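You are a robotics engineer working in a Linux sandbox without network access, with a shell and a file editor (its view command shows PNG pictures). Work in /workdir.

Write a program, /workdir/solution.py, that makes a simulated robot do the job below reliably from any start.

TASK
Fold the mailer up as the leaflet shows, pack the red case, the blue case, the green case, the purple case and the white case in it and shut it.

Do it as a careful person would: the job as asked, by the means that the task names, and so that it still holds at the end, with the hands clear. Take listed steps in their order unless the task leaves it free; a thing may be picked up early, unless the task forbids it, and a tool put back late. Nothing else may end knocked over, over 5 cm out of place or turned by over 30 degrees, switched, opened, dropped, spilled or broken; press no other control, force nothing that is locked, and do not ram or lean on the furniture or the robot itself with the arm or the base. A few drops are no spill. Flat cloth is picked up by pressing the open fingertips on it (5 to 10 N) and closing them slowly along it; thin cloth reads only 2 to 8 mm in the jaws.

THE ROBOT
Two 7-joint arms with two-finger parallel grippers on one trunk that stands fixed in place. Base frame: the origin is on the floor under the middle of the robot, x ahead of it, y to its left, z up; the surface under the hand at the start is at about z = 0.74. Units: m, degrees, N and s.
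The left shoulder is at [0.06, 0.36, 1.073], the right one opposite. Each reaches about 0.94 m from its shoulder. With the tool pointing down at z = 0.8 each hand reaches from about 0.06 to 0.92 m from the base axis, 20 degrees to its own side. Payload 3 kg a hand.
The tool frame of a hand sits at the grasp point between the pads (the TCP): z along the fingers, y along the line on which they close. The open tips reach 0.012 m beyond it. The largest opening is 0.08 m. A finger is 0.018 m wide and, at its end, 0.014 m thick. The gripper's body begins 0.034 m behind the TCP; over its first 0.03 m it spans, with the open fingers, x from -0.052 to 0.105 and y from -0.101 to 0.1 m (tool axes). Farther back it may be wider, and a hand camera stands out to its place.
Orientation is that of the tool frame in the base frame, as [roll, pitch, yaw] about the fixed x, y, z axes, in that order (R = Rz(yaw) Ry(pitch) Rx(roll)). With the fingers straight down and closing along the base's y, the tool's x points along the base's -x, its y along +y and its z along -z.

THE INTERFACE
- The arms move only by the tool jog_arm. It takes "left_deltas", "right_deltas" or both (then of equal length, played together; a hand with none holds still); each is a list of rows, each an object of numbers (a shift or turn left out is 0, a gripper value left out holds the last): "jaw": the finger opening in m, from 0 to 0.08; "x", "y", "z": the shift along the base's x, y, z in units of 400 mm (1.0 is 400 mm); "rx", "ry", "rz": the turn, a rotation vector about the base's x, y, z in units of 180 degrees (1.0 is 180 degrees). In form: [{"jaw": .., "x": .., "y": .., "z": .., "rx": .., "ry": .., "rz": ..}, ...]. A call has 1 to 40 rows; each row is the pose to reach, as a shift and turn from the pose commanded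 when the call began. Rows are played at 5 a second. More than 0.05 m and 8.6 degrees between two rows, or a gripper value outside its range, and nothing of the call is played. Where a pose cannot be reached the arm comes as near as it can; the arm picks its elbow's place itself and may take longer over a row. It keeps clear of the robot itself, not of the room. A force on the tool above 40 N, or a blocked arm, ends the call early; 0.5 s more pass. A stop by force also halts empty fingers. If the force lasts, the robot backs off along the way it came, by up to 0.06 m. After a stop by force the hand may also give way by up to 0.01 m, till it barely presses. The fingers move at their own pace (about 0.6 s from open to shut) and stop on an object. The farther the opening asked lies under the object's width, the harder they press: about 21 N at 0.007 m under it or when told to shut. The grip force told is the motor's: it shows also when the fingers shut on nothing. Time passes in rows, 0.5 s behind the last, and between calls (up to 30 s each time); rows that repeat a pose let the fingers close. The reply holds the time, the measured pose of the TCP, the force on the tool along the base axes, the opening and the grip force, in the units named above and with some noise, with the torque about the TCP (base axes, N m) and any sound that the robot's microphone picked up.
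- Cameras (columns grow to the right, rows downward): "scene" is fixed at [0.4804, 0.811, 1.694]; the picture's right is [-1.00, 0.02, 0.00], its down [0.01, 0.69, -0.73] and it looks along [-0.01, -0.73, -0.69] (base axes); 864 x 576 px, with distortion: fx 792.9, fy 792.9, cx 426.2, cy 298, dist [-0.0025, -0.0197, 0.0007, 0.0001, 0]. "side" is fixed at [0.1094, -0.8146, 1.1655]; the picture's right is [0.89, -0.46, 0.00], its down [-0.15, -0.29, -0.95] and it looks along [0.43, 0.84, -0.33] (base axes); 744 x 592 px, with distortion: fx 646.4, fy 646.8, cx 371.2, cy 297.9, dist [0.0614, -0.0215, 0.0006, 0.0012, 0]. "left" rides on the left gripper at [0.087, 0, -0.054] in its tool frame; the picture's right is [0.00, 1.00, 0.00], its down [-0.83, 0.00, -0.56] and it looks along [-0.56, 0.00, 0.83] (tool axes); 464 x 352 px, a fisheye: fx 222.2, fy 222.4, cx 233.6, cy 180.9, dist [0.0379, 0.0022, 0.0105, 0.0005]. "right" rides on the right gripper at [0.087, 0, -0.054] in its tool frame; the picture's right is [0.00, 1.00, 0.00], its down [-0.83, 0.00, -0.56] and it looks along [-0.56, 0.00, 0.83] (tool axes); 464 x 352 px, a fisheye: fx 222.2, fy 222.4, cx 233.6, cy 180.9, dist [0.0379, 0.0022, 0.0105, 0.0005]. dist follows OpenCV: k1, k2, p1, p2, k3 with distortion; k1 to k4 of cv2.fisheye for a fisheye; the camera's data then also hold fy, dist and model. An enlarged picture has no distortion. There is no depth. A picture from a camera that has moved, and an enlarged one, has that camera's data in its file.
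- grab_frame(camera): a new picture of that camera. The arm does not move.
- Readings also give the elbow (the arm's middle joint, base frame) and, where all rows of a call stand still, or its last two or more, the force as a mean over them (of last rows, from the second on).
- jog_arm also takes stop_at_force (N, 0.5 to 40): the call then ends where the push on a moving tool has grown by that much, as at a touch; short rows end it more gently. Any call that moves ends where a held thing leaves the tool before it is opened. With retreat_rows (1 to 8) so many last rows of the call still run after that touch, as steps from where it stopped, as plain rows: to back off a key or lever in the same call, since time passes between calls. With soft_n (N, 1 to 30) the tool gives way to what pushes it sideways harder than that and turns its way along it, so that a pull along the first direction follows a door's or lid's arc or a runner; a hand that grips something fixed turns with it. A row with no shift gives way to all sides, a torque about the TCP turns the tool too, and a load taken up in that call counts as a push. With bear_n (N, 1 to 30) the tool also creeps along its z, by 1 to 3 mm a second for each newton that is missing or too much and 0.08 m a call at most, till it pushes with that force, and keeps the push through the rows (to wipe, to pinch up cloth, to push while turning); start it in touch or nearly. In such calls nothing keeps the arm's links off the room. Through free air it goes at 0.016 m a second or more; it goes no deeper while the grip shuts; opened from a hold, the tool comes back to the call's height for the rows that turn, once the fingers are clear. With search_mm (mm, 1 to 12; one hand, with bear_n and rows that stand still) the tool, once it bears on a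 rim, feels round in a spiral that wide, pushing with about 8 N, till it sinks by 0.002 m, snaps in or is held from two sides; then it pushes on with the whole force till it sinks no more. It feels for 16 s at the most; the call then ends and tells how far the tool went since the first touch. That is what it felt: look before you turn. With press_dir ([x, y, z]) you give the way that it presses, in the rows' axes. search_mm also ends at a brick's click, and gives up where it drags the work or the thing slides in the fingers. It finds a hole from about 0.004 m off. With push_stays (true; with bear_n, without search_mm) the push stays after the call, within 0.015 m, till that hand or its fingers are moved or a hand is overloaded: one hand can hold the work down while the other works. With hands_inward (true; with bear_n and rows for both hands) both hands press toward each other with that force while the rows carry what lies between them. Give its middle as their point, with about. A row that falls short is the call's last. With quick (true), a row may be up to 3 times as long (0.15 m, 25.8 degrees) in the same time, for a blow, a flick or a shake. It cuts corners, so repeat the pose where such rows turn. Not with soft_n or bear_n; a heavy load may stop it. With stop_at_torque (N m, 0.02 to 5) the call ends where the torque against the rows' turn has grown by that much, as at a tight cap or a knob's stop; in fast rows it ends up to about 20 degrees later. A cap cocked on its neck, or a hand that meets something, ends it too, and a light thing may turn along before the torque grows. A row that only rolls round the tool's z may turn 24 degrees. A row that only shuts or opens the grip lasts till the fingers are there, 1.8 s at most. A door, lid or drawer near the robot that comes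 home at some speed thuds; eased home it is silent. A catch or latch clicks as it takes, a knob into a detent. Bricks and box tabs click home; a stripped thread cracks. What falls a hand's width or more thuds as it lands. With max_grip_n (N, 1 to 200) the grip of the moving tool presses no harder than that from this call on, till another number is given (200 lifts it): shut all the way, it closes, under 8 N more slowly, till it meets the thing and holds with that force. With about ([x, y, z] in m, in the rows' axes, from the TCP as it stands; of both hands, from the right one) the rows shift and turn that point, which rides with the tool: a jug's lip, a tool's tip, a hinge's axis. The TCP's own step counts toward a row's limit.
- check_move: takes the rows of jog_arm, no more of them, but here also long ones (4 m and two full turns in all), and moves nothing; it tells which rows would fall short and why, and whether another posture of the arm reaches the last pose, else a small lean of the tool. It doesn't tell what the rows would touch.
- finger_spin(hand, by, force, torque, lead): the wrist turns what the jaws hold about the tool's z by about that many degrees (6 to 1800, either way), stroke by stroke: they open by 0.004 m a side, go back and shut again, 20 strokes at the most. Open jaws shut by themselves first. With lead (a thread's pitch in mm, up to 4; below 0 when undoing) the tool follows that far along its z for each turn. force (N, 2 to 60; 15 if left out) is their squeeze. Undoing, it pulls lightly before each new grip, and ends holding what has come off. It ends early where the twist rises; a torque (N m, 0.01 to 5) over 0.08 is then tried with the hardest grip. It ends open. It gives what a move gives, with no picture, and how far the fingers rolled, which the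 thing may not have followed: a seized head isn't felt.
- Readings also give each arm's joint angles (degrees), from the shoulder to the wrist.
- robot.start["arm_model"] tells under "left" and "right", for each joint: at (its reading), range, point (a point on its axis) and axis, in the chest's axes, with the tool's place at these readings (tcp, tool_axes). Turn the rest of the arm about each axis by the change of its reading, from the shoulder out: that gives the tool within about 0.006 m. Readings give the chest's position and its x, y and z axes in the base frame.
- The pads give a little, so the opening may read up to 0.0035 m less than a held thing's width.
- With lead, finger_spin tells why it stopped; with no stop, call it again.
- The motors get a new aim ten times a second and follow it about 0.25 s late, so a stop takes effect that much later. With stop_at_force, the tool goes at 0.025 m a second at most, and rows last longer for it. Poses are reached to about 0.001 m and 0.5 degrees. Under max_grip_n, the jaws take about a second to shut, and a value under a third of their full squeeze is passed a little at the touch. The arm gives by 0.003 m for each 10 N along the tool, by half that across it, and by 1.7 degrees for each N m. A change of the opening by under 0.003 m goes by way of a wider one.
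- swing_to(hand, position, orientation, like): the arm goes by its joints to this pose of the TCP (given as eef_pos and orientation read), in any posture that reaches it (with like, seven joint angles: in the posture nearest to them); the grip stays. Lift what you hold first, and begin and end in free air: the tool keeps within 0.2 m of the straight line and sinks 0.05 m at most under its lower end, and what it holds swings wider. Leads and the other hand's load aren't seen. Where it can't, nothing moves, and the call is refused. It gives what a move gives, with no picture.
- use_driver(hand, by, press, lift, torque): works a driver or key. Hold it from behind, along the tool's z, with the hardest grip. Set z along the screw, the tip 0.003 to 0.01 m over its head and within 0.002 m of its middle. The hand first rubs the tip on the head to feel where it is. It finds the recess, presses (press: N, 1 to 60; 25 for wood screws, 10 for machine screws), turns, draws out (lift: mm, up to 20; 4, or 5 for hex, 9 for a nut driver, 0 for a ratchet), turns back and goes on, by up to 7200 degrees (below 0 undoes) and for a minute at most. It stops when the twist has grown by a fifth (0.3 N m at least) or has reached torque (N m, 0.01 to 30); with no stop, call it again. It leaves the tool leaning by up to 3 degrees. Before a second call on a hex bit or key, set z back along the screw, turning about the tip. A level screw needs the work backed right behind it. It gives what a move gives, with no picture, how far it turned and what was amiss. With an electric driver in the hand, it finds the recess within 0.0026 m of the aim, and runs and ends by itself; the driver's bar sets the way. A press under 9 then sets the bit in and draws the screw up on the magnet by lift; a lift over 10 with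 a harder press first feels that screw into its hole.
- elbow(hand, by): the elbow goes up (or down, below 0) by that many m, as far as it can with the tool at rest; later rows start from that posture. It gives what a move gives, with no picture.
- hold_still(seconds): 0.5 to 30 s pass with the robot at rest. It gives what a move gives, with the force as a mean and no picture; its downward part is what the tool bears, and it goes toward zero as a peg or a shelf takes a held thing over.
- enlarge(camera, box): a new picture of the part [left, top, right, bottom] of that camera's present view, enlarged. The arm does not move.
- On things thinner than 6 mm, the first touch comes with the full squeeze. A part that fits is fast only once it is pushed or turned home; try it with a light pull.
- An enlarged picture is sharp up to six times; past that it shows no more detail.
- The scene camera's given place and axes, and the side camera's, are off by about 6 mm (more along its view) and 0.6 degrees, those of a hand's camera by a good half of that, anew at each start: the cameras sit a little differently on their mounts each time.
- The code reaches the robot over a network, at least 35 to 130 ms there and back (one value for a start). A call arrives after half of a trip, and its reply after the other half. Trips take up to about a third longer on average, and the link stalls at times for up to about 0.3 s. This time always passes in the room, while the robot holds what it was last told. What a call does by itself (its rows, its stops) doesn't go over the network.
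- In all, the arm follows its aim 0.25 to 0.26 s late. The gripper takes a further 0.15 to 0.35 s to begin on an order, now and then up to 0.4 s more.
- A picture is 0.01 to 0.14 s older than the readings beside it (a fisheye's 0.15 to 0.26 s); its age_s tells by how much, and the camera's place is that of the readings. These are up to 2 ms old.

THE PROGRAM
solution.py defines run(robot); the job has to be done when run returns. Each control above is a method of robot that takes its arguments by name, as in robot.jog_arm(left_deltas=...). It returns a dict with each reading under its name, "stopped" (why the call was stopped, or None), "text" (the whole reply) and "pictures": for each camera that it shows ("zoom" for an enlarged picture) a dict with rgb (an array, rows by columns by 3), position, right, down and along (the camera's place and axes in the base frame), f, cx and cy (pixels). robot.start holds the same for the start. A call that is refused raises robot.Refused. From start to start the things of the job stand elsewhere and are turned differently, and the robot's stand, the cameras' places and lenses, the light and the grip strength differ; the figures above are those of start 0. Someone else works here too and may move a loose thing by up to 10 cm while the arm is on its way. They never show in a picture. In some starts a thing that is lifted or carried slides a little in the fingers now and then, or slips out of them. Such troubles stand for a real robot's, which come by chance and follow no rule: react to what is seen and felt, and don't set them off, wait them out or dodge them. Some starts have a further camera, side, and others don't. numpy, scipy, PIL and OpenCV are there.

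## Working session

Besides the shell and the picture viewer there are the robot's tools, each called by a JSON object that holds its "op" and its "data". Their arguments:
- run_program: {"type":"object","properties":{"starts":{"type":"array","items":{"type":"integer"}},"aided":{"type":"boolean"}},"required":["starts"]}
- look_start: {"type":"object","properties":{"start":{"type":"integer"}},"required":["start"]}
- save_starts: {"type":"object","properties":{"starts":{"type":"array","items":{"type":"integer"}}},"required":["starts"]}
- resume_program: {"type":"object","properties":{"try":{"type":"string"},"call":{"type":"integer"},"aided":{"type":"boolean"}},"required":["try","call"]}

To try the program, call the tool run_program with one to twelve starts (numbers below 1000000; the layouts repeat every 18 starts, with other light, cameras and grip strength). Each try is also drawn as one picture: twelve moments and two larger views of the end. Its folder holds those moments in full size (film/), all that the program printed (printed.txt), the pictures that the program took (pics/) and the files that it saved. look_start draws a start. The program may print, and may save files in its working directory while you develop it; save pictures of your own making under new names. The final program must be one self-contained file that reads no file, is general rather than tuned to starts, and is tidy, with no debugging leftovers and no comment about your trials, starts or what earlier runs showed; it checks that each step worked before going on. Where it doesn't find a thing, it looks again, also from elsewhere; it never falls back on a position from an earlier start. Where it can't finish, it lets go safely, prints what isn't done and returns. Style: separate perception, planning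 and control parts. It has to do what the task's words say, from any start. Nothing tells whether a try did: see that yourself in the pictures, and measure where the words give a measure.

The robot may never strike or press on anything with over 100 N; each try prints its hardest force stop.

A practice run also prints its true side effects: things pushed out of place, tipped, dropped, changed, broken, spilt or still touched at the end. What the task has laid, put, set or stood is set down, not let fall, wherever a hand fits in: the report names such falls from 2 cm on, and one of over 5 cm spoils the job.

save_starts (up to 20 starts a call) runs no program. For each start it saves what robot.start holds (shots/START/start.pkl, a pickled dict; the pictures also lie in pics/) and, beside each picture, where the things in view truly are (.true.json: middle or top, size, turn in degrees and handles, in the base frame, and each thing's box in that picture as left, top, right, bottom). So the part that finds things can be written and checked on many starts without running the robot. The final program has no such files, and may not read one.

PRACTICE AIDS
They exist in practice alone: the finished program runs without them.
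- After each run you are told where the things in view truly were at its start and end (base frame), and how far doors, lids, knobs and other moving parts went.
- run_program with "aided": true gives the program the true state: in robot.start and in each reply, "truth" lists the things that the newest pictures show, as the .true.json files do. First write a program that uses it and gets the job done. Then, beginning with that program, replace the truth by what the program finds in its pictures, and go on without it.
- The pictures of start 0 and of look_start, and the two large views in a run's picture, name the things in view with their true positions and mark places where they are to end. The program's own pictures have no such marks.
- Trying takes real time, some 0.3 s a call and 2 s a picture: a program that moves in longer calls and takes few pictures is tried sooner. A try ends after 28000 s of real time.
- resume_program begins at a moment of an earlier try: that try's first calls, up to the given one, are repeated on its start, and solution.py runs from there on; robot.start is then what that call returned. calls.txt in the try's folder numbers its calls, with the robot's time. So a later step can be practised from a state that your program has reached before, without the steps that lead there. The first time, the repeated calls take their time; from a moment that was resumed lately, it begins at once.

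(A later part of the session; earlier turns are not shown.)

```bash
cd /workdir && ./lg 075 "8|9" "xxx"; ./mk dev 9 073_start20 8
```

```text
== 075_start7
#### 8 shutting the lid (call 322, 749 s)
323 753s travel<travel |l 297,42.2,200.9 F-1,-1,0 j80.0/0 |r -1,-85.7,56.8 F-1,0,-1 j80.1/0 | fw=89 wt=79 iw=99 s+=90 fe+=90 be+=86 s-=90 fe-=90 be-=98 w-=94 M0.4,-0.5,-9
324 755s descend<lower |r 0,-84.9,33.9 F-0,-0,-1 j80.1/0 | 
325 757s stop_front<shut_lid |r -0,-71.0,35.1 F0,-0,-0 j80.1/0 |  M0.4,2.5,-90 t0
326 761s travel<travel |l 1,206.5,72.3 F0,0,-1 j0.1/22 | f=62
327 762s descend<lower |l 0,206.6,52.2 F0,-0,-0 j0.1/22 | 
328 768s swing_lid_over<shut_lid |l -0,59.1,104.9 F-1,0,0 j0.1/22 | bw=91 l=10 M-0.6,0.5,-90 t2
329 772s swing_lid_over<shut_lid |l -0,16.6,73.8 F1,2,3 j0.1/22 |r y-74.1 F4 | l=63 M-0.6,-0.5,-90 t0
330 773s steer<tuck_flap |l -0,16.5,72.9 F1,2,2 j0.1/22 |r y-74.0 F3 | 
331 775s tuck_flap<<genexpr> |r 1,-87.4,77.8 F-0,-1,-1 j80.1/0 | l=66
332 779s tuck_flap<<genexpr> |l y16.5 F4 |r -0,-57.6,65.4 F0,-4,1 j80.1/0 | bw=88 l=69 f=100
333 780s tuck_flap<<genexpr> |l 0,16.9,70.3 F-0,2,2 j0.1/22 |r -1,-54.0,59.6 F0,-3,1 j80.1/0 | l=73 f=96 M0.6,4.5,-90 t0
334 782s tuck_flap<<genexpr> |l -0,15.8,68.6 F1,1,1 j0.1/22 |r 1,-55.0,54.7 F-0,-2,1 j80.1/0 | l=77 f=92
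335 783s tuck_flap<<genexpr> |l -0,17.1,68.1 F-1,2,6 j0.1/22 |r -0,-55.6,53.9 F0,-0,0 j80.1/0 | bw=85 l=79 f=89
336 785s tuck_flap<<genexpr> |l 1,14.5,63.3 F1,2,3 j0.1/22 |r -0,-56.8,54.9 F0,0,0 j80.1/0 | l=85 heard: click, click
337 786s tuck_flap<<genexpr> |l 1,14.4,63.3 F0,1,3 j0.1/23 |r -0,-58.0,55.2 F0,0,-0 j80.1/0 | 
338 788s shut_lid<shut |l y12.2 F4 |r 0,-99.1,48.1 F-0,-0,0 j80.1/0 | 
339 789s steer<press_home |l -0,12.1,61.8 F-1,-1,7 j0.1/22 | 
340 790s steer<press_home |l -0,11.7,58.4 F-1,-4,10 j0.1/22 | l=91 f=87 be-=89
341 792s steer<press_home |l -0,11.9,54.6 F-1,-4,11 j0.1/22 | l=94 f=85
342 797s wait<press_home |l y15.0 F12 | be+=90
343 800s shut_lid<shut |l 1,43.3,119.9 F-0,1,1 j0.1/22 | l=89 f=88
344 804s travel<views |l -129,42.3,170.7 F-0,0,-0 j80.1/0 |r 131,42.5,170.4 F0,0,-0 j80.1/0 | w+=-10 w-=91
  FIT 2v matched 0.94 cpu 3.0 err [-0.1  0.2  0.3] be-=96/89 w+=103/-10 w-=104/91 f=63/88 bw=85/85 l=90/89
#### 9 taking the hands clear (call 346, 804 s)
347 811s travel<withdraw |l -216,-105.6,298.7 F-0,-0,0 j80.1/0 |r 383,-107.3,301.0 F0,-0,-0 j80.1/0 | 
resume /workdir/runs/073_start20 call 338
```

{"op": "resume_program", "data": {"try": "073_start20", "call": 338, "aided": true}}

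```text
start 20: the program ran to its end; ended at 937 s after 44 calls; force stops 1, the hardest at 44 N; side effects: none; picture: runs/076_start20/film.png
truly, at the start (base frame, m): mailer middle [0.475, 0.051, 0.741], turned -59.0 degrees; red case middle [0.431, 0.257, 0.753], turned 66.0 degrees; mailer inside top [0.477, 0.052, 0.743], turned -59.0 degrees; blue case middle [0.532, 0.301, 0.753], turned 43.0 degrees; green case middle [0.66, 0.266, 0.753], turned 142.0 degrees; purple case middle [0.492, -0.165, 0.753], turned 76.0 degrees; white case middle [0.705, -0.128, 0.753], turned -162.0 degrees; claw ring pattern middle [0.561, 0.487, 0.766], turned -99.0 degrees; mailer left lid wing middle [0.548, 0.217, 0.741], turned to 0.0 degrees (shut 90.0, open 0.0); mailer left back ear middle [0.48, 0.188, 0.741], turned to 0.0 degrees (shut 90.0, open 0.0); claw ring pattern middle [0.561, 0.529, 0.766], turned -87.0 degrees; casting flask middle [0.734, 0.48, 0.816], turned 90.0 degrees; claw ring pattern middle [0.561, 0.571, 0.766], turned -95.0 degrees; mailer left side middle [0.416, 0.15, 0.741], turned to 0.0 degrees (shut 90.0, open 0.0); mailer lid flap middle [0.657, 0.159, 0.741], turned to 0.0 degrees (shut 90.0, open 0.0); drilled block middle [0.584, 0.55, 0.747], turned -90.0 degrees
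truly, at the end (base frame, m): mailer middle [0.431, 0.053, 0.741], turned -88.0 degrees; red case middle [0.379, 0.218, 0.753], turned 91.0 degrees; mailer inside top [0.433, 0.053, 0.743], turned -88.0 degrees; blue case middle [0.455, 0.103, 0.761], turned 10.0 degrees; green case middle [0.66, 0.266, 0.753], turned 142.0 degrees; purple case middle [0.492, -0.165, 0.753], turned 76.0 degrees; white case middle [0.705, -0.128, 0.753], turned -162.0 degrees; mailer right side middle [0.434, -0.043, 0.76], turned to 91.5 degrees (shut 90.0, open 0.0); mailer left side middle [0.428, 0.149, 0.76], turned to 92.0 degrees (shut 90.0, open 0.0); mailer right back ear middle [0.486, -0.02, 0.759], turned to 91.2 degrees (shut 90.0, open 0.0); mailer left back ear middle [0.482, 0.129, 0.759], turned to 87.9 degrees (shut 90.0, open 0.0); mailer right front ear middle [0.38, -0.022, 0.759], turned to 89.5 degrees (shut 90.0, open 0.0); mailer left front ear middle [0.375, 0.124, 0.759], turned to 89.5 degrees (shut 90.0, open 0.0); mailer left lid wing middle [0.575, 0.149, 0.755], turned to 95.7 degrees (shut 90.0, open 0.0); mailer right lid wing middle [0.581, -0.033, 0.755], turned to 94.1 degrees (shut 90.0, open 0.0); mailer wall top middle [0.377, 0.051, 0.779], turned to 82.7 degrees (shut 90.0, open 0.0)
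truly, parts that move: mailer left lid wing turns from 90 (shut) to 0 (open) degrees: 0 at the start, 0 to 160.4 on the way, 95.7 at the end; mailer left back ear turns from 90 (shut) to 0 (open) degrees: 0 at the start, -71.6 to 161 on the way, 87.9 at the end; mailer left side turns from 90 (shut) to 0 (open) degrees: 0 at the start, 0 to 158.2 on the way, 92 at the end; mailer lid flap turns from 90 (shut) to 0 (open) degrees: 0 at the start, -0.2 to 0.4 on the way, -0 at the end; mailer lid turns from 90 (shut) to 0 (open) degrees: -0 at the start, -0.1 to 0.3 on the way, 0 at the end; mailer back wall turns from 90 (shut) to 0 (open) degrees: -0 at the start, -0.2 to 2.4 on the way, 0 at the end; mailer right side turns from 90 (shut) to 0 (open) degrees: 0 at the start, 0 to 157.1 on the way, 91.5 at the end; mailer right front ear turns from 90 (shut) to 0 (open) degrees: 0 at the start, -68 to 150.5 on the way, 89.5 at the end
Looking again: something was in the way of the fingers
Looking again: something was in the way of the fingers
Looking again: something was in the way of the fingers
Looking again: something was in the way of the fingers
FAILED it did not work in 4 tries
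```

```bash
cd /workdir && ./lg 076 "8|9" "xxx"
```

```text
== 076_start20
#### 8 shutting the lid (call 338, 811 s)
339 817s travel<travel |l 286,61.7,201.9 F0,0,1 j80.0/0 |r -1,-82.7,58.3 F0,0,-1 j79.9/0 | fw=89 wt=83 iw=96 s+=92 fe+=90 be+=91 w+=94 s-=92 fe-=90 be-=88 w-=96 M-0.6,-15
340 818s descend<lower |r -1,-83.9,47.5 F0,-0,1 j79.9/0 |  touch
  PRINT Looking again: something was in the way of the fingers
341 823s travel<views |l -129,50.9,170.7 F0,0,0 j80.0/0 |r 131,34.5,170.1 F1,0,0 j79.9/0 | 
  FIT 2v matched 0.90 cpu 3.6 err [-1.5 -1.3  0.4] be-=80/88 w+=103/94 w-=106/96 f=70/-99 bw=2/0 l=-1/-99
  CASES  red:[414.  94.] m0.86 e5.1 a0
344 832s travel<approach |l -45,-7.8,82.8 F-0,0,0 j51.7/0 |r 257,52.4,198.1 F0,1,0 j79.9/0 | 
  CASES  red:[418.  99.] m0.86 e2.7 a0
  CASES  red:[415.  99.] m0.81 e0.3 a0
346 836s move_case<park |l 414,99.4,22.0 F0,-0,0 j51.7/0 r[0 3 6] t0 |  M423.0,54.0,-89 t0
347 838s grip<move_case |l 414,99.3,21.9 F-0,-0,0 j36.5/29 r[-1  0  6] t0 | 
348 840s move_case<park |l 414,99.5,68.6 F-0,0,-1 j36.5/29 r[-1  0  6] t0 | 
349 842s move_case<park |l 378,218.7,69.0 F0,0,-0 j36.5/29 r[-1  0  6] t0 | 
350 844s lower_case<move_case |l 380,219.2,28.1 F-0,0,0 j36.5/29 r[-1  0  6] t0 | 
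351 847s lower_case<move_case |l 378,218.4,19.1 F0,-1,-0 j36.5/29 r[-1  0  6] t0 |  touch
352 848s grip<release_case |l 378,218.4,19.1 F0,0,-0 j43.4/0 r[-1  0  6] t0 | 
353 850s release_case<move_case |l 379,218.2,85.8 F-0,-1,-1 j43.4/0 r[ 0  0 73] t0 | 
354 856s travel<travel |l 302,-36.7,200.2 F1,-0,-0 j43.4/0 |r -1,-84.3,55.8 F1,-0,0 j79.9/0 | 
355 858s descend<lower |r -0,-85.4,33.6 F1,-0,1 j79.9/0 | 
356 860s stop_front<shut_lid |r -0,-71.0,34.4 F0,-0,-0 j79.9/0 |  M4.2,2.6,-89 t0
357 864s travel<travel |l 1,213.5,58.7 F0,0,1 j0.0/22 | 
358 866s descend<lower |l -1,215.9,15.2 F-0,-0,1 j0.0/23 |  touch
  PRINT Looking again: something was in the way of the fingers
359 871s travel<views |r 131,40.8,170.7 F0,0,-0 j79.9/0 | 
360 875s travel<views |l -130,45.5,169.5 F-0,-0,-0 j79.9/0 | 
363 880s swing_elbow<raise_elbows J[[43, -2, -19, 148, -1, 33, -66], [23, 6, 11, 138, -2, 36, -54]] | 
  FIT 2v matched 0.90 cpu 2.8 err [-1.9 -1.3  0.7] be-=80/88 w+=103/94 w-=107/96 f=73/-0 bw=2/0 l=-2/0
364 889s travel<travel |l 292,50.4,199.6 F0,-0,0 j79.9/0 |r -1,-87.1,57.2 F0,-0,0 j79.9/0 | 
365 890s descend<lower |r -1,-85.5,34.3 F0,-0,1 j79.9/0 | 
366 892s stop_front<shut_lid |r 0,-70.1,33.4 F-0,-0,-0 j79.9/0 |  M1.1,4.0,-88 t0
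367 896s travel<travel |l -0,213.5,58.4 F-0,-0,-0 j0.1/22 | 
368 899s descend<lower |l -1,215.1,15.2 F-1,-0,0 j0.1/23 |  touch
  PRINT Looking again: something was in the way of the fingers
369 904s travel<views |r 130,40.1,168.8 F-0,0,-0 j79.9/0 | 
370 908s travel<views |l -129,46.9,169.5 F-0,-0,0 j79.9/0 | 
373 910s swing_elbow<raise_elbows J[[26, -1, -3, 148, 0, 34, -67], [51, 7, -16, 137, 3, 37, -57]] | 
  FIT 2v matched 0.90 cpu 2.6 err [-1.8 -0.7  0.1] be-=81/88 w+=103/94 w-=107/96 f=74/-0 bw=1/0 l=-1/-0
374 918s travel<travel |l 292,51.8,200.3 F0,1,0 j79.9/0 |r -0,-84.6,59.4 F-1,0,0 j79.9/0 | 
375 920s descend<lower |r 1,-83.9,33.5 F0,0,-0 j79.9/0 | 
376 922s stop_front<shut_lid |r -1,-71.6,33.4 F0,0,0 j79.9/0 | 
377 925s travel<travel |l -2,215.9,60.1 F0,0,0 j0.0/23 | 
378 928s descend<lower |l 1,216.0,15.3 F-0,1,1 j0.0/23 |  touch
  PRINT Looking again: something was in the way of the fingers
379 933s travel<views |r 131,37.4,167.9 F0,0,-0 j79.9/0 |  M-0.6,3.8,-88 t0
380 937s travel<views |l -130,47.4,170.6 F-0,-0,-0 j79.4/0 | 
  FIT 2v matched 0.89 cpu 3.4 err [-2.6 -0.6 -0. ] be-=81/88 w+=104/94 w-=108/96 f=76/-0 bw=2/0 l=-1/0
```

```bash
cd /workdir && ./lg 073_start10 6 | head -70; ./lg 073_start23 6 | head -40; ls v *.png 2>/dev/null
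```

```text
== 073_start10
#### 6 folding the flap and the back wall (call 242, 584 s)
244 590s descend<lower |l -56,-55.3,26.0 F0,1,1 j29.7/0 | 
245 592s grip<hold_front_wall |l -56,-54.8,26.1 F0,-0,-0 j9.3/42 | wt=81
246 593s tip_mailer<hold_front_wall |l -55,-55.4,27.1 F1,-0,-1 j9.3/42 |  M1.7,0.1,-93 t4
248 598s descend<lower |r 40,197.0,23.4 F-1,0,1 j75.6/0 | 
249 598s crease_flap<flap |r 40,196.6,19.6 F1,0,-1 j75.6/0 | 
250 600s crease_flap<flap |l y-56.7 F1 |r 41,195.4,20.0 F1,1,-0 j58.5/2 |  M0.8,-1.9,-93 t4
251 602s crease_flap<flap |l y-59.2 F9 |r 42,189.6,17.8 F3,9,2 j58.3/4 | iw=101 l=5 f=12 M0.0,-6.0,-93 t1
252 603s crease_flap<flap |l y-59.0 F8 |r 42,189.7,14.7 F5,5,13 j58.0/4 | f=16
253 611s crease_flap<flap |l y-58.3 F8 |r 41,167.0,25.2 F2,8,14 j26.9/0 | bw=-5 f=115
254 613s wait<crease_flap |l y-58.3 F7 |r y167.0 F15 | 
255 615s crease_flap<flap |l y-57.7 F6 |r 41,184.2,22.8 F4,2,14 j55.1/0 | f=64 M-0.1,-4.0,-93 t1
256 617s crease_flap<flap |r 41,182.5,83.5 F-0,0,-1 j55.9/0 | l=-0 M0.7,0.1,-93 t3
257 618s tip_mailer<flap |l -55,-53.2,27.2 F1,-0,0 j9.3/42 |  M1.7,0.1,-93 t1
258 619s grip<let_go |l 439,40.4,27.1 F-0,0,0 j27.3/0 | iw=99
  FIT 2v matched 0.93 cpu 1.6 err [0.4 0.5 0. ] f=62/64
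  CASES  white:[ 824. -173.] m0.88 e3.1 a1
264 631s descend<lower |l -54,-51.3,27.0 F-0,-1,-0 j30.2/0 | 
265 633s grip<hold_front_wall |l -54,-51.4,27.1 F-0,0,0 j9.0/42 |  M0.4,1.6,-93 t0
266 634s tip_mailer<hold_front_wall |l -55,-55.4,27.0 F0,-0,2 j9.0/42 |  M-0.5,0.5,-93 t4
268 639s descend<lower |l y-55.5 F4 |r 63,174.6,23.4 F-0,-0,0 j79.4/0 | 
269 641s raise_back_wall<back_wall |l y-57.1 F7 |r 63,144.6,57.7 F2,7,1 j79.9/2 | l=12 M-0.4,-2.5,-93 t4
270 642s tip_mailer<raise_back_wall |l -56,-54.8,27.0 F-1,-5,5 j8.9/42 |r y143.5 F4 |  M-1.4,-1.5,-93 t1
271 647s raise_back_wall<back_wall |l y-52.8 F3 |r 62,163.7,140.0 F0,0,1 j79.5/0 |  M-0.5,0.5,-93 t0
272 649s grip<let_go |l 439,39.3,26.6 F-0,-0,1 j27.0/0 | 
  FIT 2v matched 0.80 cpu 2.8 err [ 0.6  0.3 -0. ] bw=13/0
278 662s descend<lower |l -56,-52.9,27.9 F0,0,0 j29.6/0 | 
279 663s grip<hold_front_wall |l -56,-52.9,28.0 F0,-0,0 j9.2/42 | 
280 664s tip_mailer<hold_front_wall |l -54,-54.9,27.5 F-0,1,3 j9.2/42 |  M2.2,0.5,-93 t4
282 669s descend<lower |l y-55.7 F4 |r 63,175.1,23.1 F-1,0,0 j79.5/0 | l=12
283 671s raise_back_wall<back_wall |l y-55.8 F5 |r 62,143.6,56.9 F1,1,1 j79.9/0 | l=26 f=61
284 672s tip_mailer<raise_back_wall |l -55,-53.0,27.2 F1,-1,4 j9.2/42 | l=29 M0.2,0.4,-93 t0
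285 677s raise_back_wall<back_wall |l y-52.6 F3 |r 63,164.6,141.5 F0,0,0 j79.4/0 | f=51
286 679s grip<let_go |l 441,40.4,26.5 F0,-0,1 j27.4/0 | 
  FIT 2v matched 0.80 cpu 1.3 err [2.  0.3 0.2] f=61/51 bw=15/-0
== 073_start23
#### 6 folding the flap and the back wall (call 243, 610 s)
245 617s descend<lower |r -55,-52.4,26.9 F1,-0,-0 j29.7/0 | 
246 618s grip<hold_front_wall |r -55,-52.4,26.8 F0,-0,0 j9.3/21 |  M0.5,1.0,-89 t0
247 620s tip_mailer<hold_front_wall |r -55,-54.7,27.1 F-0,0,0 j9.2/21 |  M0.5,1.0,-90 t4
249 625s descend<lower |l 40,196.7,23.2 F0,-0,0 j76.0/0 | 
250 626s crease_flap<flap |l 40,196.4,19.9 F-0,-0,1 j75.9/0 | 
251 627s crease_flap<flap |l 41,195.3,19.6 F1,4,0 j58.5/2 |r y-56.7 F4 |  M0.5,-2.0,-90 t4
252 629s crease_flap<flap |l 42,189.4,16.7 F2,9,2 j59.2/4 |r y-58.6 F10 | l=4 f=12 M0.5,-5.0,-89 t1
253 631s crease_flap<flap |l 42,189.6,14.4 F6,6,15 j59.2/4 |r y-58.6 F8 | f=16
254 637s crease_flap<flap |l 40,172.1,26.9 F1,0,4 j33.4/0 | l=2 f=42 stopped in row 28 (left hand): passed its at 40 N 
  PRINT Looking again: stopped in row 28 (left hand): the force on the tool passed its limit at 40 N (the readings are from after the stop); the commanded pose is now the
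255 638s grip<let_go |l y85.3 F4 |r 389,-12.4,26.9 F0,-0,0 j27.8/0 | 
  FIT 2v matched 0.96 cpu 1.7 err [ 1.9 -0.6 -0.1] w+=100/93 w-=102/96 f=44/42
  CASES  purple:[ 454. -190.] m0.79 e3.0 a1
261 652s descend<lower |r -55,-55.0,26.5 F-0,-0,-0 j29.5/0 | 
262 653s grip<hold_front_wall |r -56,-54.1,26.6 F0,0,0 j9.4/21 |  M0.6,0.1,-89 t0
263 655s tip_mailer<hold_front_wall |r -55,-55.4,26.9 F1,-1,-0 j9.3/21 |  M1.6,0.1,-89 t4
265 660s descend<lower |l 40,196.7,23.0 F0,-0,-0 j75.8/0 | 
266 660s crease_flap<flap |l 41,196.6,19.5 F0,0,0 j75.8/0 | l=-1
267 662s crease_flap<flap |l 41,193.1,18.7 F0,-0,2 j57.0/0 | 
268 664s crease_flap<flap |l 41,185.7,15.3 F-0,-1,3 j57.3/0 | f=50 M2.6,-0.9,-89 t2
269 665s crease_flap<flap |l 40,186.1,14.3 F4,-6,19 j58.6/4 |r y-55.2 F3 | l=4 f=46
270 673s crease_flap<flap |l 40,167.5,28.2 F1,5,3 j36.0/0 |r y-56.4 F3 | bw=-4 f=107 M1.6,-2.9,-89 t1 stopped in row 31 (left hand): passed its at 40 N 
  PRINT Looking again: stopped in row 31 (left hand): the force on the tool passed its limit at 40 N (the readings are from after the stop); the commanded pose is now the
271 675s grip<let_go |l y86.1 F4 |r 389,-12.2,26.5 F-1,-0,0 j27.7/0 | bw=-1 l=1 f=103
  FIT 2v matched 0.96 cpu 1.4 err [ 1.2  0.  -0.2] w+=100/93 w-=102/96 f=66/66
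  CASES  purple:[ 454. -190.] m0.80 e3.0 a1
277 688s descend<lower |r -54,-53.4,26.2 F1,1,0 j29.8/0 | 
278 689s grip<hold_front_wall |r -54,-53.1,26.7 F-0,-0,0 j9.1/21 |  M-0.0,0.8,-88 t0
279 691s tip_mailer<hold_front_wall |r -55,-54.9,26.8 F1,0,1 j9.0/22 |  M-0.0,-0.2,-88 t4
281 695s descend<lower |l 62,173.5,21.3 F0,-1,0 j79.6/0 | 
282 697s raise_back_wall<back_wall |l 63,145.6,57.2 F1,4,1 j79.9/0 |r y-57.6 F4 | l=10 M0.1,-3.2,-88 t3
283 698s tip_mailer<raise_back_wall |l y144.9 F3 |r -55,-55.0,26.3 F-2,-2,-0 j9.0/21 |  M0.1,-2.2,-88 t1
284 704s raise_back_wall<back_wall |l 62,166.7,141.8 F0,0,-0 j79.8/0 | l=1 M-0.0,-0.2,-88 t0
285 706s grip<let_go |r 383,-12.2,26.8 F0,0,0 j27.4/0 | 
  FIT 2v matched 0.97 cpu 1.7 err [0.9 0.  0.1] w+=102/93 w-=104/96 bw=26/25
v:
m.png
rect.png
scenes0.png
scenes1.png
scenes2.png
```

View /workdir/v/rect.png

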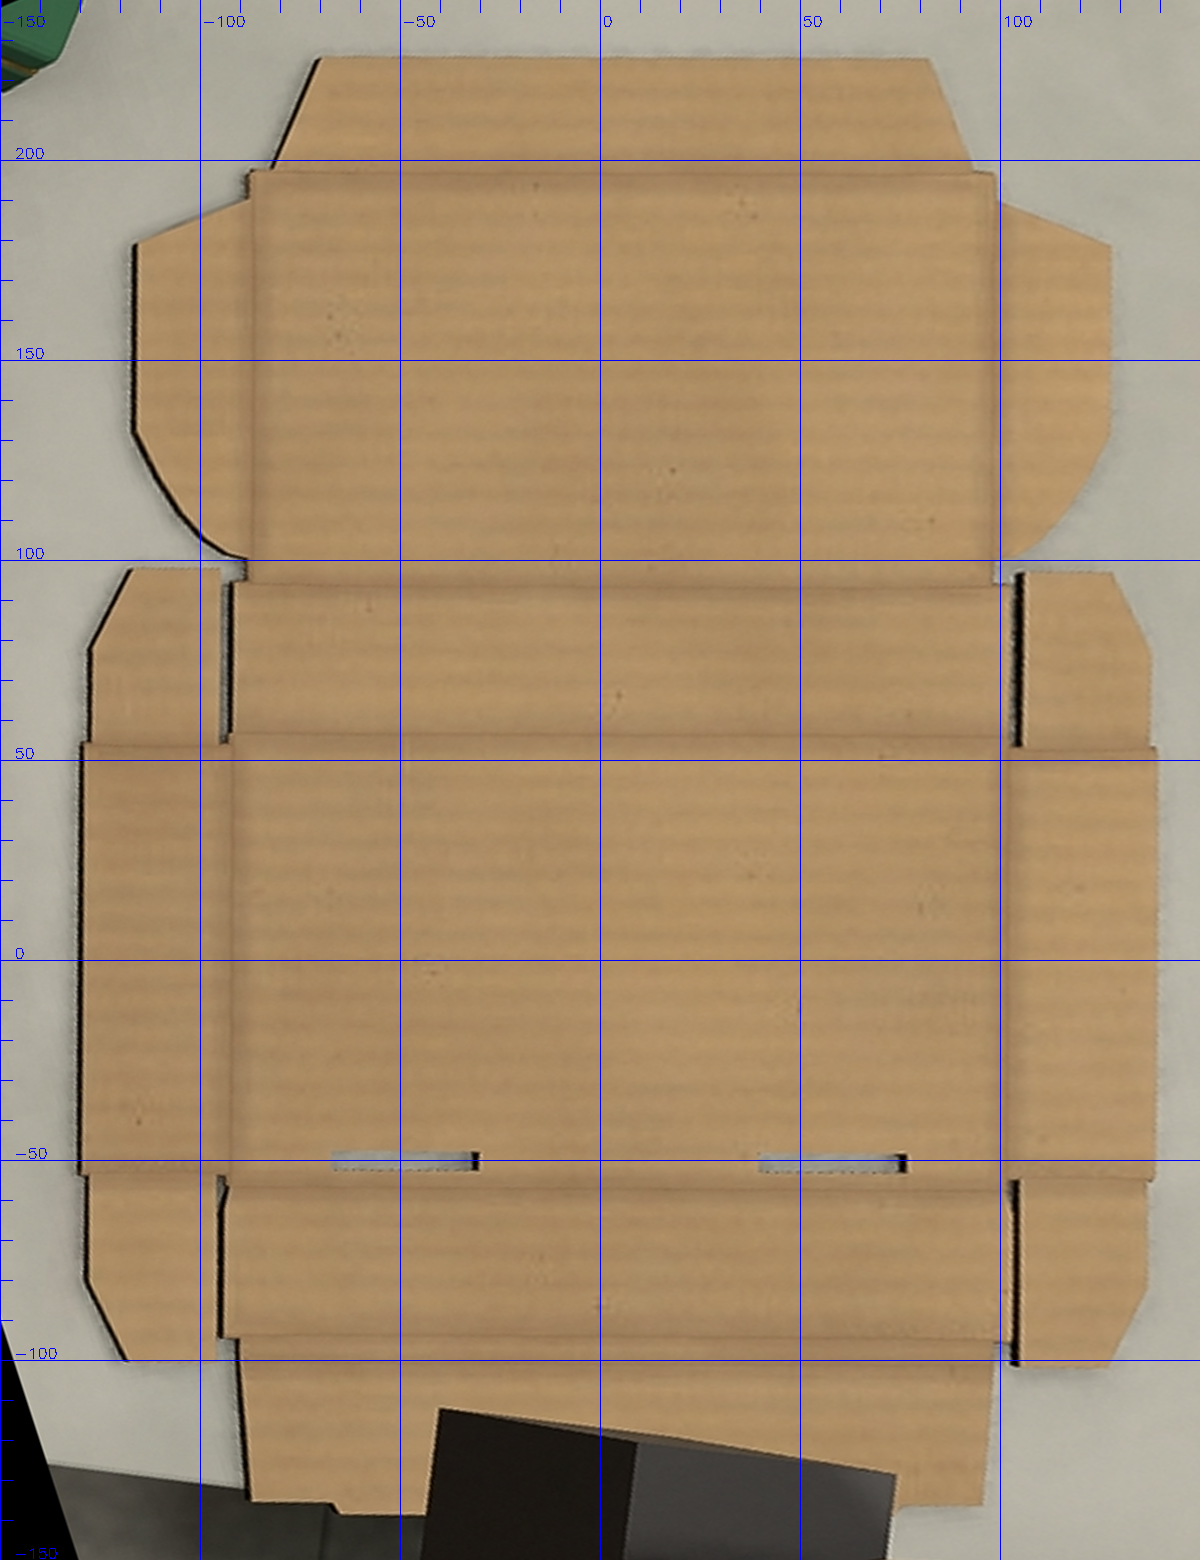

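```bash
cd /workdir && for s in 7 13 19 20; do ./lg 073_start$s 6 | grep -E "==|crease|raise_back|FIT"; done
```

```text
== 073_start7
215 534s crease_flap<flap |l 40,195.3,23.4 F-1,0,-0 j75.8/0 |  left hand OOR: row 1 (row 1: the arm is stretched; short by 0.005 m and 0.0 degrees)
216 536s crease_flap<flap |l 42,193.2,20.6 F1,3,0 j59.5/4 |r y-57.8 F3 |  M-1.2,-2.9,-90 t3
217 538s crease_flap<flap |l 42,189.2,16.9 F3,9,3 j58.7/8 |r y-59.2 F10 | l=5 f=15 M-0.2,-4.9,-90 t1
218 539s crease_flap<flap |l 42,188.9,14.8 F4,7,12 j58.0/6 |r y-59.1 F8 | f=20
219 547s crease_flap<flap |l 42,168.7,25.5 F3,13,11 j27.1/0 |r y-59.0 F9 | f=110
220 549s wait<crease_flap |l y168.6 F16 |r y-59.1 F10 | 
221 551s crease_flap<flap |l 40,183.3,22.5 F2,-2,13 j55.4/0 |r y-56.9 F4 | f=61 M-1.2,-2.9,-90 t1
222 552s crease_flap<flap |l 40,181.7,84.0 F-0,-0,0 j55.8/0 | l=0 M-0.1,-0.9,-90 t4
  FIT 2v matched 1.00 cpu 1.6 err [ 0.1  0.4 -0. ] f=59/61
235 577s raise_back_wall<back_wall |l 63,145.0,58.0 F3,5,1 j80.0/0 |r y-56.7 F4 | l=10 M-0.4,-2.1,-89 t4
236 578s tip_mailer<raise_back_wall |l y144.7 F3 |r -54,-53.9,26.7 F-1,-3,-0 j8.9/43 | fw=90 l=12 M-0.4,-1.1,-90 t1
237 584s raise_back_wall<back_wall |l 61,165.3,142.0 F-1,-0,-0 j80.0/0 | l=1
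  FIT 2v matched 0.98 cpu 1.7 err [0.  0.2 0. ] w+=100/94 w-=100/93 bw=26/25
== 073_start13
217 540s crease_flap<flap |r 41,196.6,19.7 F1,0,1 j75.8/0 | 
218 542s crease_flap<flap |l y-56.8 F2 |r 41,194.9,20.3 F1,3,0 j58.2/2 |  M0.1,-1.7,-89 t4
219 543s crease_flap<flap |l y-58.5 F10 |r 42,189.1,18.2 F1,8,2 j58.6/4 | l=5 f=12 M-0.0,-5.7,-89 t1
220 545s crease_flap<flap |l y-58.5 F10 |r 42,189.2,14.9 F3,7,10 j58.3/3 | l=2 f=18
221 552s crease_flap<flap |l y-55.8 F4 |r 40,166.7,25.1 F-1,5,12 j26.5/0 | bw=-5 f=43 M0.1,-1.7,-89 t1
222 554s wait<crease_flap |l y-56.0 F3 |r y166.7 F12 | 
223 556s crease_flap<flap |r 39,183.6,22.9 F1,-2,12 j55.5/0 | f=32
224 557s crease_flap<flap |r 40,180.8,82.7 F-1,-1,0 j55.5/0 | l=-0 M0.1,0.3,-89 t3
  FIT 2v matched 0.99 cpu 1.4 err [-0.4 -0.1  0.2] w+=103/96 f=35/32
237 581s crease_flap<flap |r 40,197.3,20.5 F-1,0,-1 j76.0/0 | 
238 583s crease_flap<flap |r 41,194.0,19.5 F0,-0,0 j57.1/0 | 
239 584s crease_flap<flap |r 40,185.7,15.9 F-0,2,4 j57.2/0 | f=50 M0.8,-1.7,-89 t3
240 586s crease_flap<flap |l y-54.8 F3 |r 40,186.4,14.6 F1,-5,13 j58.1/3 | l=4 f=46 M-0.2,-0.6,-89 t1
241 593s crease_flap<flap |l y-56.2 F3 |r 40,165.4,25.4 F1,-1,13 j28.1/2 | bw=-5 f=121 M0.8,-2.7,-89 t1
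242 595s wait<crease_flap |r y165.4 F13 | 
243 597s crease_flap<flap |r 40,182.9,22.5 F2,-2,13 j55.3/0 | f=67
244 598s crease_flap<flap |r 40,182.6,83.4 F0,0,0 j55.3/0 | l=-0 M0.9,0.3,-89 t3
  FIT 2v matched 0.99 cpu 0.9 err [-1.4  0.4  0.2] w+=104/96 w-=104/97 f=64/67
257 622s raise_back_wall<back_wall |l y-58.2 F6 |r 63,144.2,57.9 F1,4,-1 j79.9/0 | l=10 M0.3,-3.6,-89 t4
258 624s tip_mailer<raise_back_wall |l -54,-55.5,27.4 F-0,-4,4 j9.1/30 |  M0.3,-2.6,-89 t1
259 629s raise_back_wall<back_wall |l y-54.1 F4 |r 63,163.0,142.6 F0,0,-0 j79.9/0 | l=1 M0.3,-0.6,-89 t0
  FIT 2v matched 0.97 cpu 1.6 err [0.  0.7 0.3] w+=105/96 w-=105/97 bw=26/25
== 073_start19
237 584s crease_flap<flap |l 40,196.8,19.6 F-0,-1,2 j75.5/0 | 
238 586s crease_flap<flap |l 41,195.1,19.3 F1,2,1 j57.9/2 |r y-56.8 F2 |  M-0.4,-2.5,-89 t4
239 587s crease_flap<flap |l 42,189.5,16.4 F2,8,2 j58.3/4 |r y-59.1 F9 | wt=78 iw=102 l=4 f=12 M-0.3,-5.5,-88 t1
240 589s crease_flap<flap |l 42,189.7,14.1 F5,4,14 j58.3/3 |r y-58.9 F8 | f=15
241 596s crease_flap<flap |l 41,168.1,24.3 F3,9,18 j27.1/0 |r y-58.3 F6 | f=113
242 598s wait<crease_flap |l y168.0 F21 |r y-58.3 F7 | 
243 600s crease_flap<flap |l 41,183.6,22.4 F2,2,15 j54.6/0 |r y-58.7 F8 | f=63
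244 601s crease_flap<flap |l 39,182.1,81.3 F0,0,-0 j55.4/0 | l=-0 M0.6,-0.4,-89 t4
  FIT 2v matched 0.99 cpu 1.3 err [ 0.1 -0.2  0.4] f=62/63
257 625s raise_back_wall<back_wall |l 63,145.0,58.2 F1,5,-0 j79.7/1 |r y-57.5 F6 | l=10 M-0.7,-3.1,-88 t4
258 626s tip_mailer<raise_back_wall |l y143.4 F4 |r -54,-54.9,26.6 F-2,-4,-1 j9.5/39 | l=13 M0.3,-2.1,-88 t0
259 631s raise_back_wall<back_wall |l 64,164.2,142.9 F0,-0,-1 j79.7/0 | l=1 M0.2,-0.1,-88 t0
  FIT 2v matched 0.98 cpu 1.5 err [ 0.7 -0.4 -0.4] w+=105/98 w-=101/94 bw=26/25
== 073_start20
237 596s crease_flap<flap |l 41,197.1,19.8 F0,-1,2 j76.2/0 | 
238 597s crease_flap<flap |l 42,194.0,19.7 F1,2,1 j58.1/2 |r y-57.6 F3 |  M1.2,-3.3,-86 t4
239 599s crease_flap<flap |l 42,188.4,15.9 F4,8,2 j58.8/4 |r y-59.8 F11 | l=4 f=15 M1.4,-6.3,-86 t1
240 600s crease_flap<flap |l 42,188.2,14.5 F6,5,17 j58.6/3 |r y-59.8 F9 | 
241 607s crease_flap<flap |l 41,168.1,24.6 F4,10,15 j26.4/0 |r y-59.6 F11 | bw=-4 f=112
242 610s wait<crease_flap |l y168.0 F19 |r y-59.6 F9 | 
243 612s crease_flap<flap |l 40,184.3,22.4 F2,6,13 j53.5/0 |r y-59.7 F11 | f=62
244 613s crease_flap<flap |l 39,180.8,83.2 F1,-0,-0 j55.1/0 | l=-0 M2.1,-1.2,-86 t3
  FIT 2v matched 0.91 cpu 1.5 err [-0.4 -0.4 -0.3] w-=102/96 f=60/62
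257 638s raise_back_wall<back_wall |l 63,145.1,57.7 F2,4,1 j79.7/0 |r y-57.1 F5 | l=11 M0.6,-2.5,-86 t4
258 640s tip_mailer<raise_back_wall |l y144.7 F4 |r -55,-54.1,26.9 F-1,-4,1 j9.2/29 |  M0.4,-0.6,-86 t1
259 645s raise_back_wall<back_wall |l 62,164.9,141.6 F0,1,0 j79.7/0 | 
  FIT 2v matched 0.80 cpu 3.1 err [ 0.9 -0.  -0.1] w-=103/96 bw=25/19
```

```bash
cd /workdir && ls runs | head -5; ls runs/001*/pics runs/002*/pics 2>/dev/null | head -40
```

```text
002_start7
003_start4
004_start4
005_start4
006_start4
runs/002_start7/pics:
000_left.json
000_left.png
000_right.json
000_right.png
000_scene.json
000_scene.png
000_side.json
000_side.png
001_zoom.json
001_zoom.png
002_zoom.json
002_zoom.png
003_zoom.json
003_zoom.png
004_zoom.json
004_zoom.png
005_zoom.json
005_zoom.png
```

View /workdir/runs/002_start7/pics/001_zoom.png

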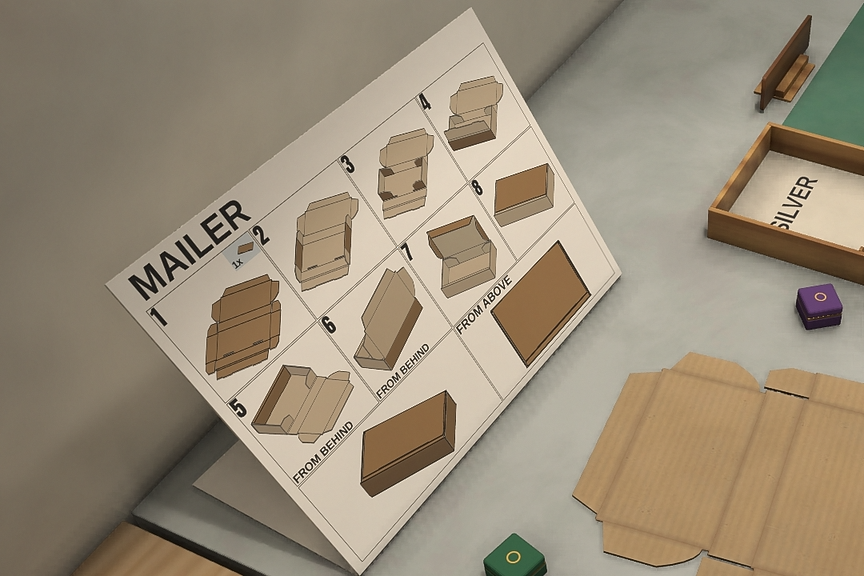

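```bash
cd /workdir && for s in 7 10 13 19 20 23; do echo "== $s"; grep -nE "be[+-]=" runs/073_start$s/log.txt | grep -v FIT | awk '{o=$1" "$3; for(i=4;i<=NF;i++) if($i~/^be[+-]=/) o=o" "$i; printf "%s; ", o}' | sed -E 's/<[a-z_]+//g; s/[0-9]+:([0-9]+) /\1 /g'; echo; done
```

```text
== 7
26 fold_panel be+=-23; 27 wait be+=-63; 28 fold_panel be+=-34; 50 fold_panel be-=-25; 51 wait be-=-68; 52 fold_panel be-=-38; 81 fold_ear be+=-25; 82 fold_ear be+=156; 84 fold_ear be+=90; 108 fold_ear be-=-25; 109 fold_ear be-=160; 111 fold_ear be-=93; 376 lower_lid be-=90; 464 swing_lid_over be-=92; 465 swing_lid_over be-=95; 472 lower_lid be-=89; 499: clicks be+=88 be-=88; 
== 10
27 fold_panel be+=-21; 28 wait be+=-60; 29 fold_panel be+=-32; 51 fold_panel be-=-26; 52 wait be-=-62; 53 fold_panel be-=-34; 83 fold_ear be+=130; 85 fold_ear be+=75; 140 fold_ear be-=-24; 141 fold_ear be-=162; 143 fold_ear be-=93; 344 lower_case be-=90; 578: clicks be+=75 be-=90; 
== 13
26 fold_panel be+=-27; 27 wait be+=-69; 28 fold_panel be+=-39; 50 fold_panel be-=-18; 51 wait be-=-49; 52 fold_panel be-=-25; 81 fold_ear be+=-25; 82 fold_ear be+=157; 84 fold_ear be+=91; 108 fold_ear be-=-17; 109 fold_ear be-=149; 111 fold_ear be-=85; 387 travel be+=89 be-=89; 396: clicks be+=89 be-=89; 
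== 19
36 fold_panel be+=-29; 37 wait be+=-69; 38 fold_panel be+=-39; 59 fold_panel be-=-24; 60 wait be-=-63; 61 fold_panel be-=-35; 103 fold_ear be+=-30; 104 fold_ear be+=162; 106 fold_ear be+=94; 130 fold_ear be-=-24; 131 fold_ear be-=162; 133 fold_ear be-=93; 374 lower_lid be-=95; 375 lower_lid be-=98; 377 release_lid be+=99; 378 travel be+=94 be-=93; 412 steer be-=91; 416 steer be-=88; 419 release_lid be+=88; 454: clicks be+=88 be-=88; 
== 20
27 fold_panel be+=-23; 28 wait be+=-68; 29 fold_panel be+=-38; 50 fold_panel be-=-32; 51 wait be-=-71; 52 fold_panel be-=-40; 82 fold_ear be+=-21; 83 fold_ear be+=154; 85 fold_ear be+=90; 109 fold_ear be-=-36; 110 fold_ear be-=133; 111 wait be-=135; 112 fold_ear be-=77; 348 swing_lid_over be-=88; 356 lower_lid be-=90; 373 steer be-=88; 377 travel be-=85; 412: clicks be+=89 be-=85; 
== 23
46 fold_panel be+=-26; 47 wait be+=-67; 48 fold_panel be+=-37; 69 fold_panel be-=-26; 70 wait be-=-68; 71 fold_panel be-=-38; 100 fold_ear be+=-23; 101 fold_ear be+=151; 103 fold_ear be+=88; 127 fold_ear be-=-22; 128 fold_ear be-=153; 130 fold_ear be-=89; 561: clicks be+=88 be-=88; 
```

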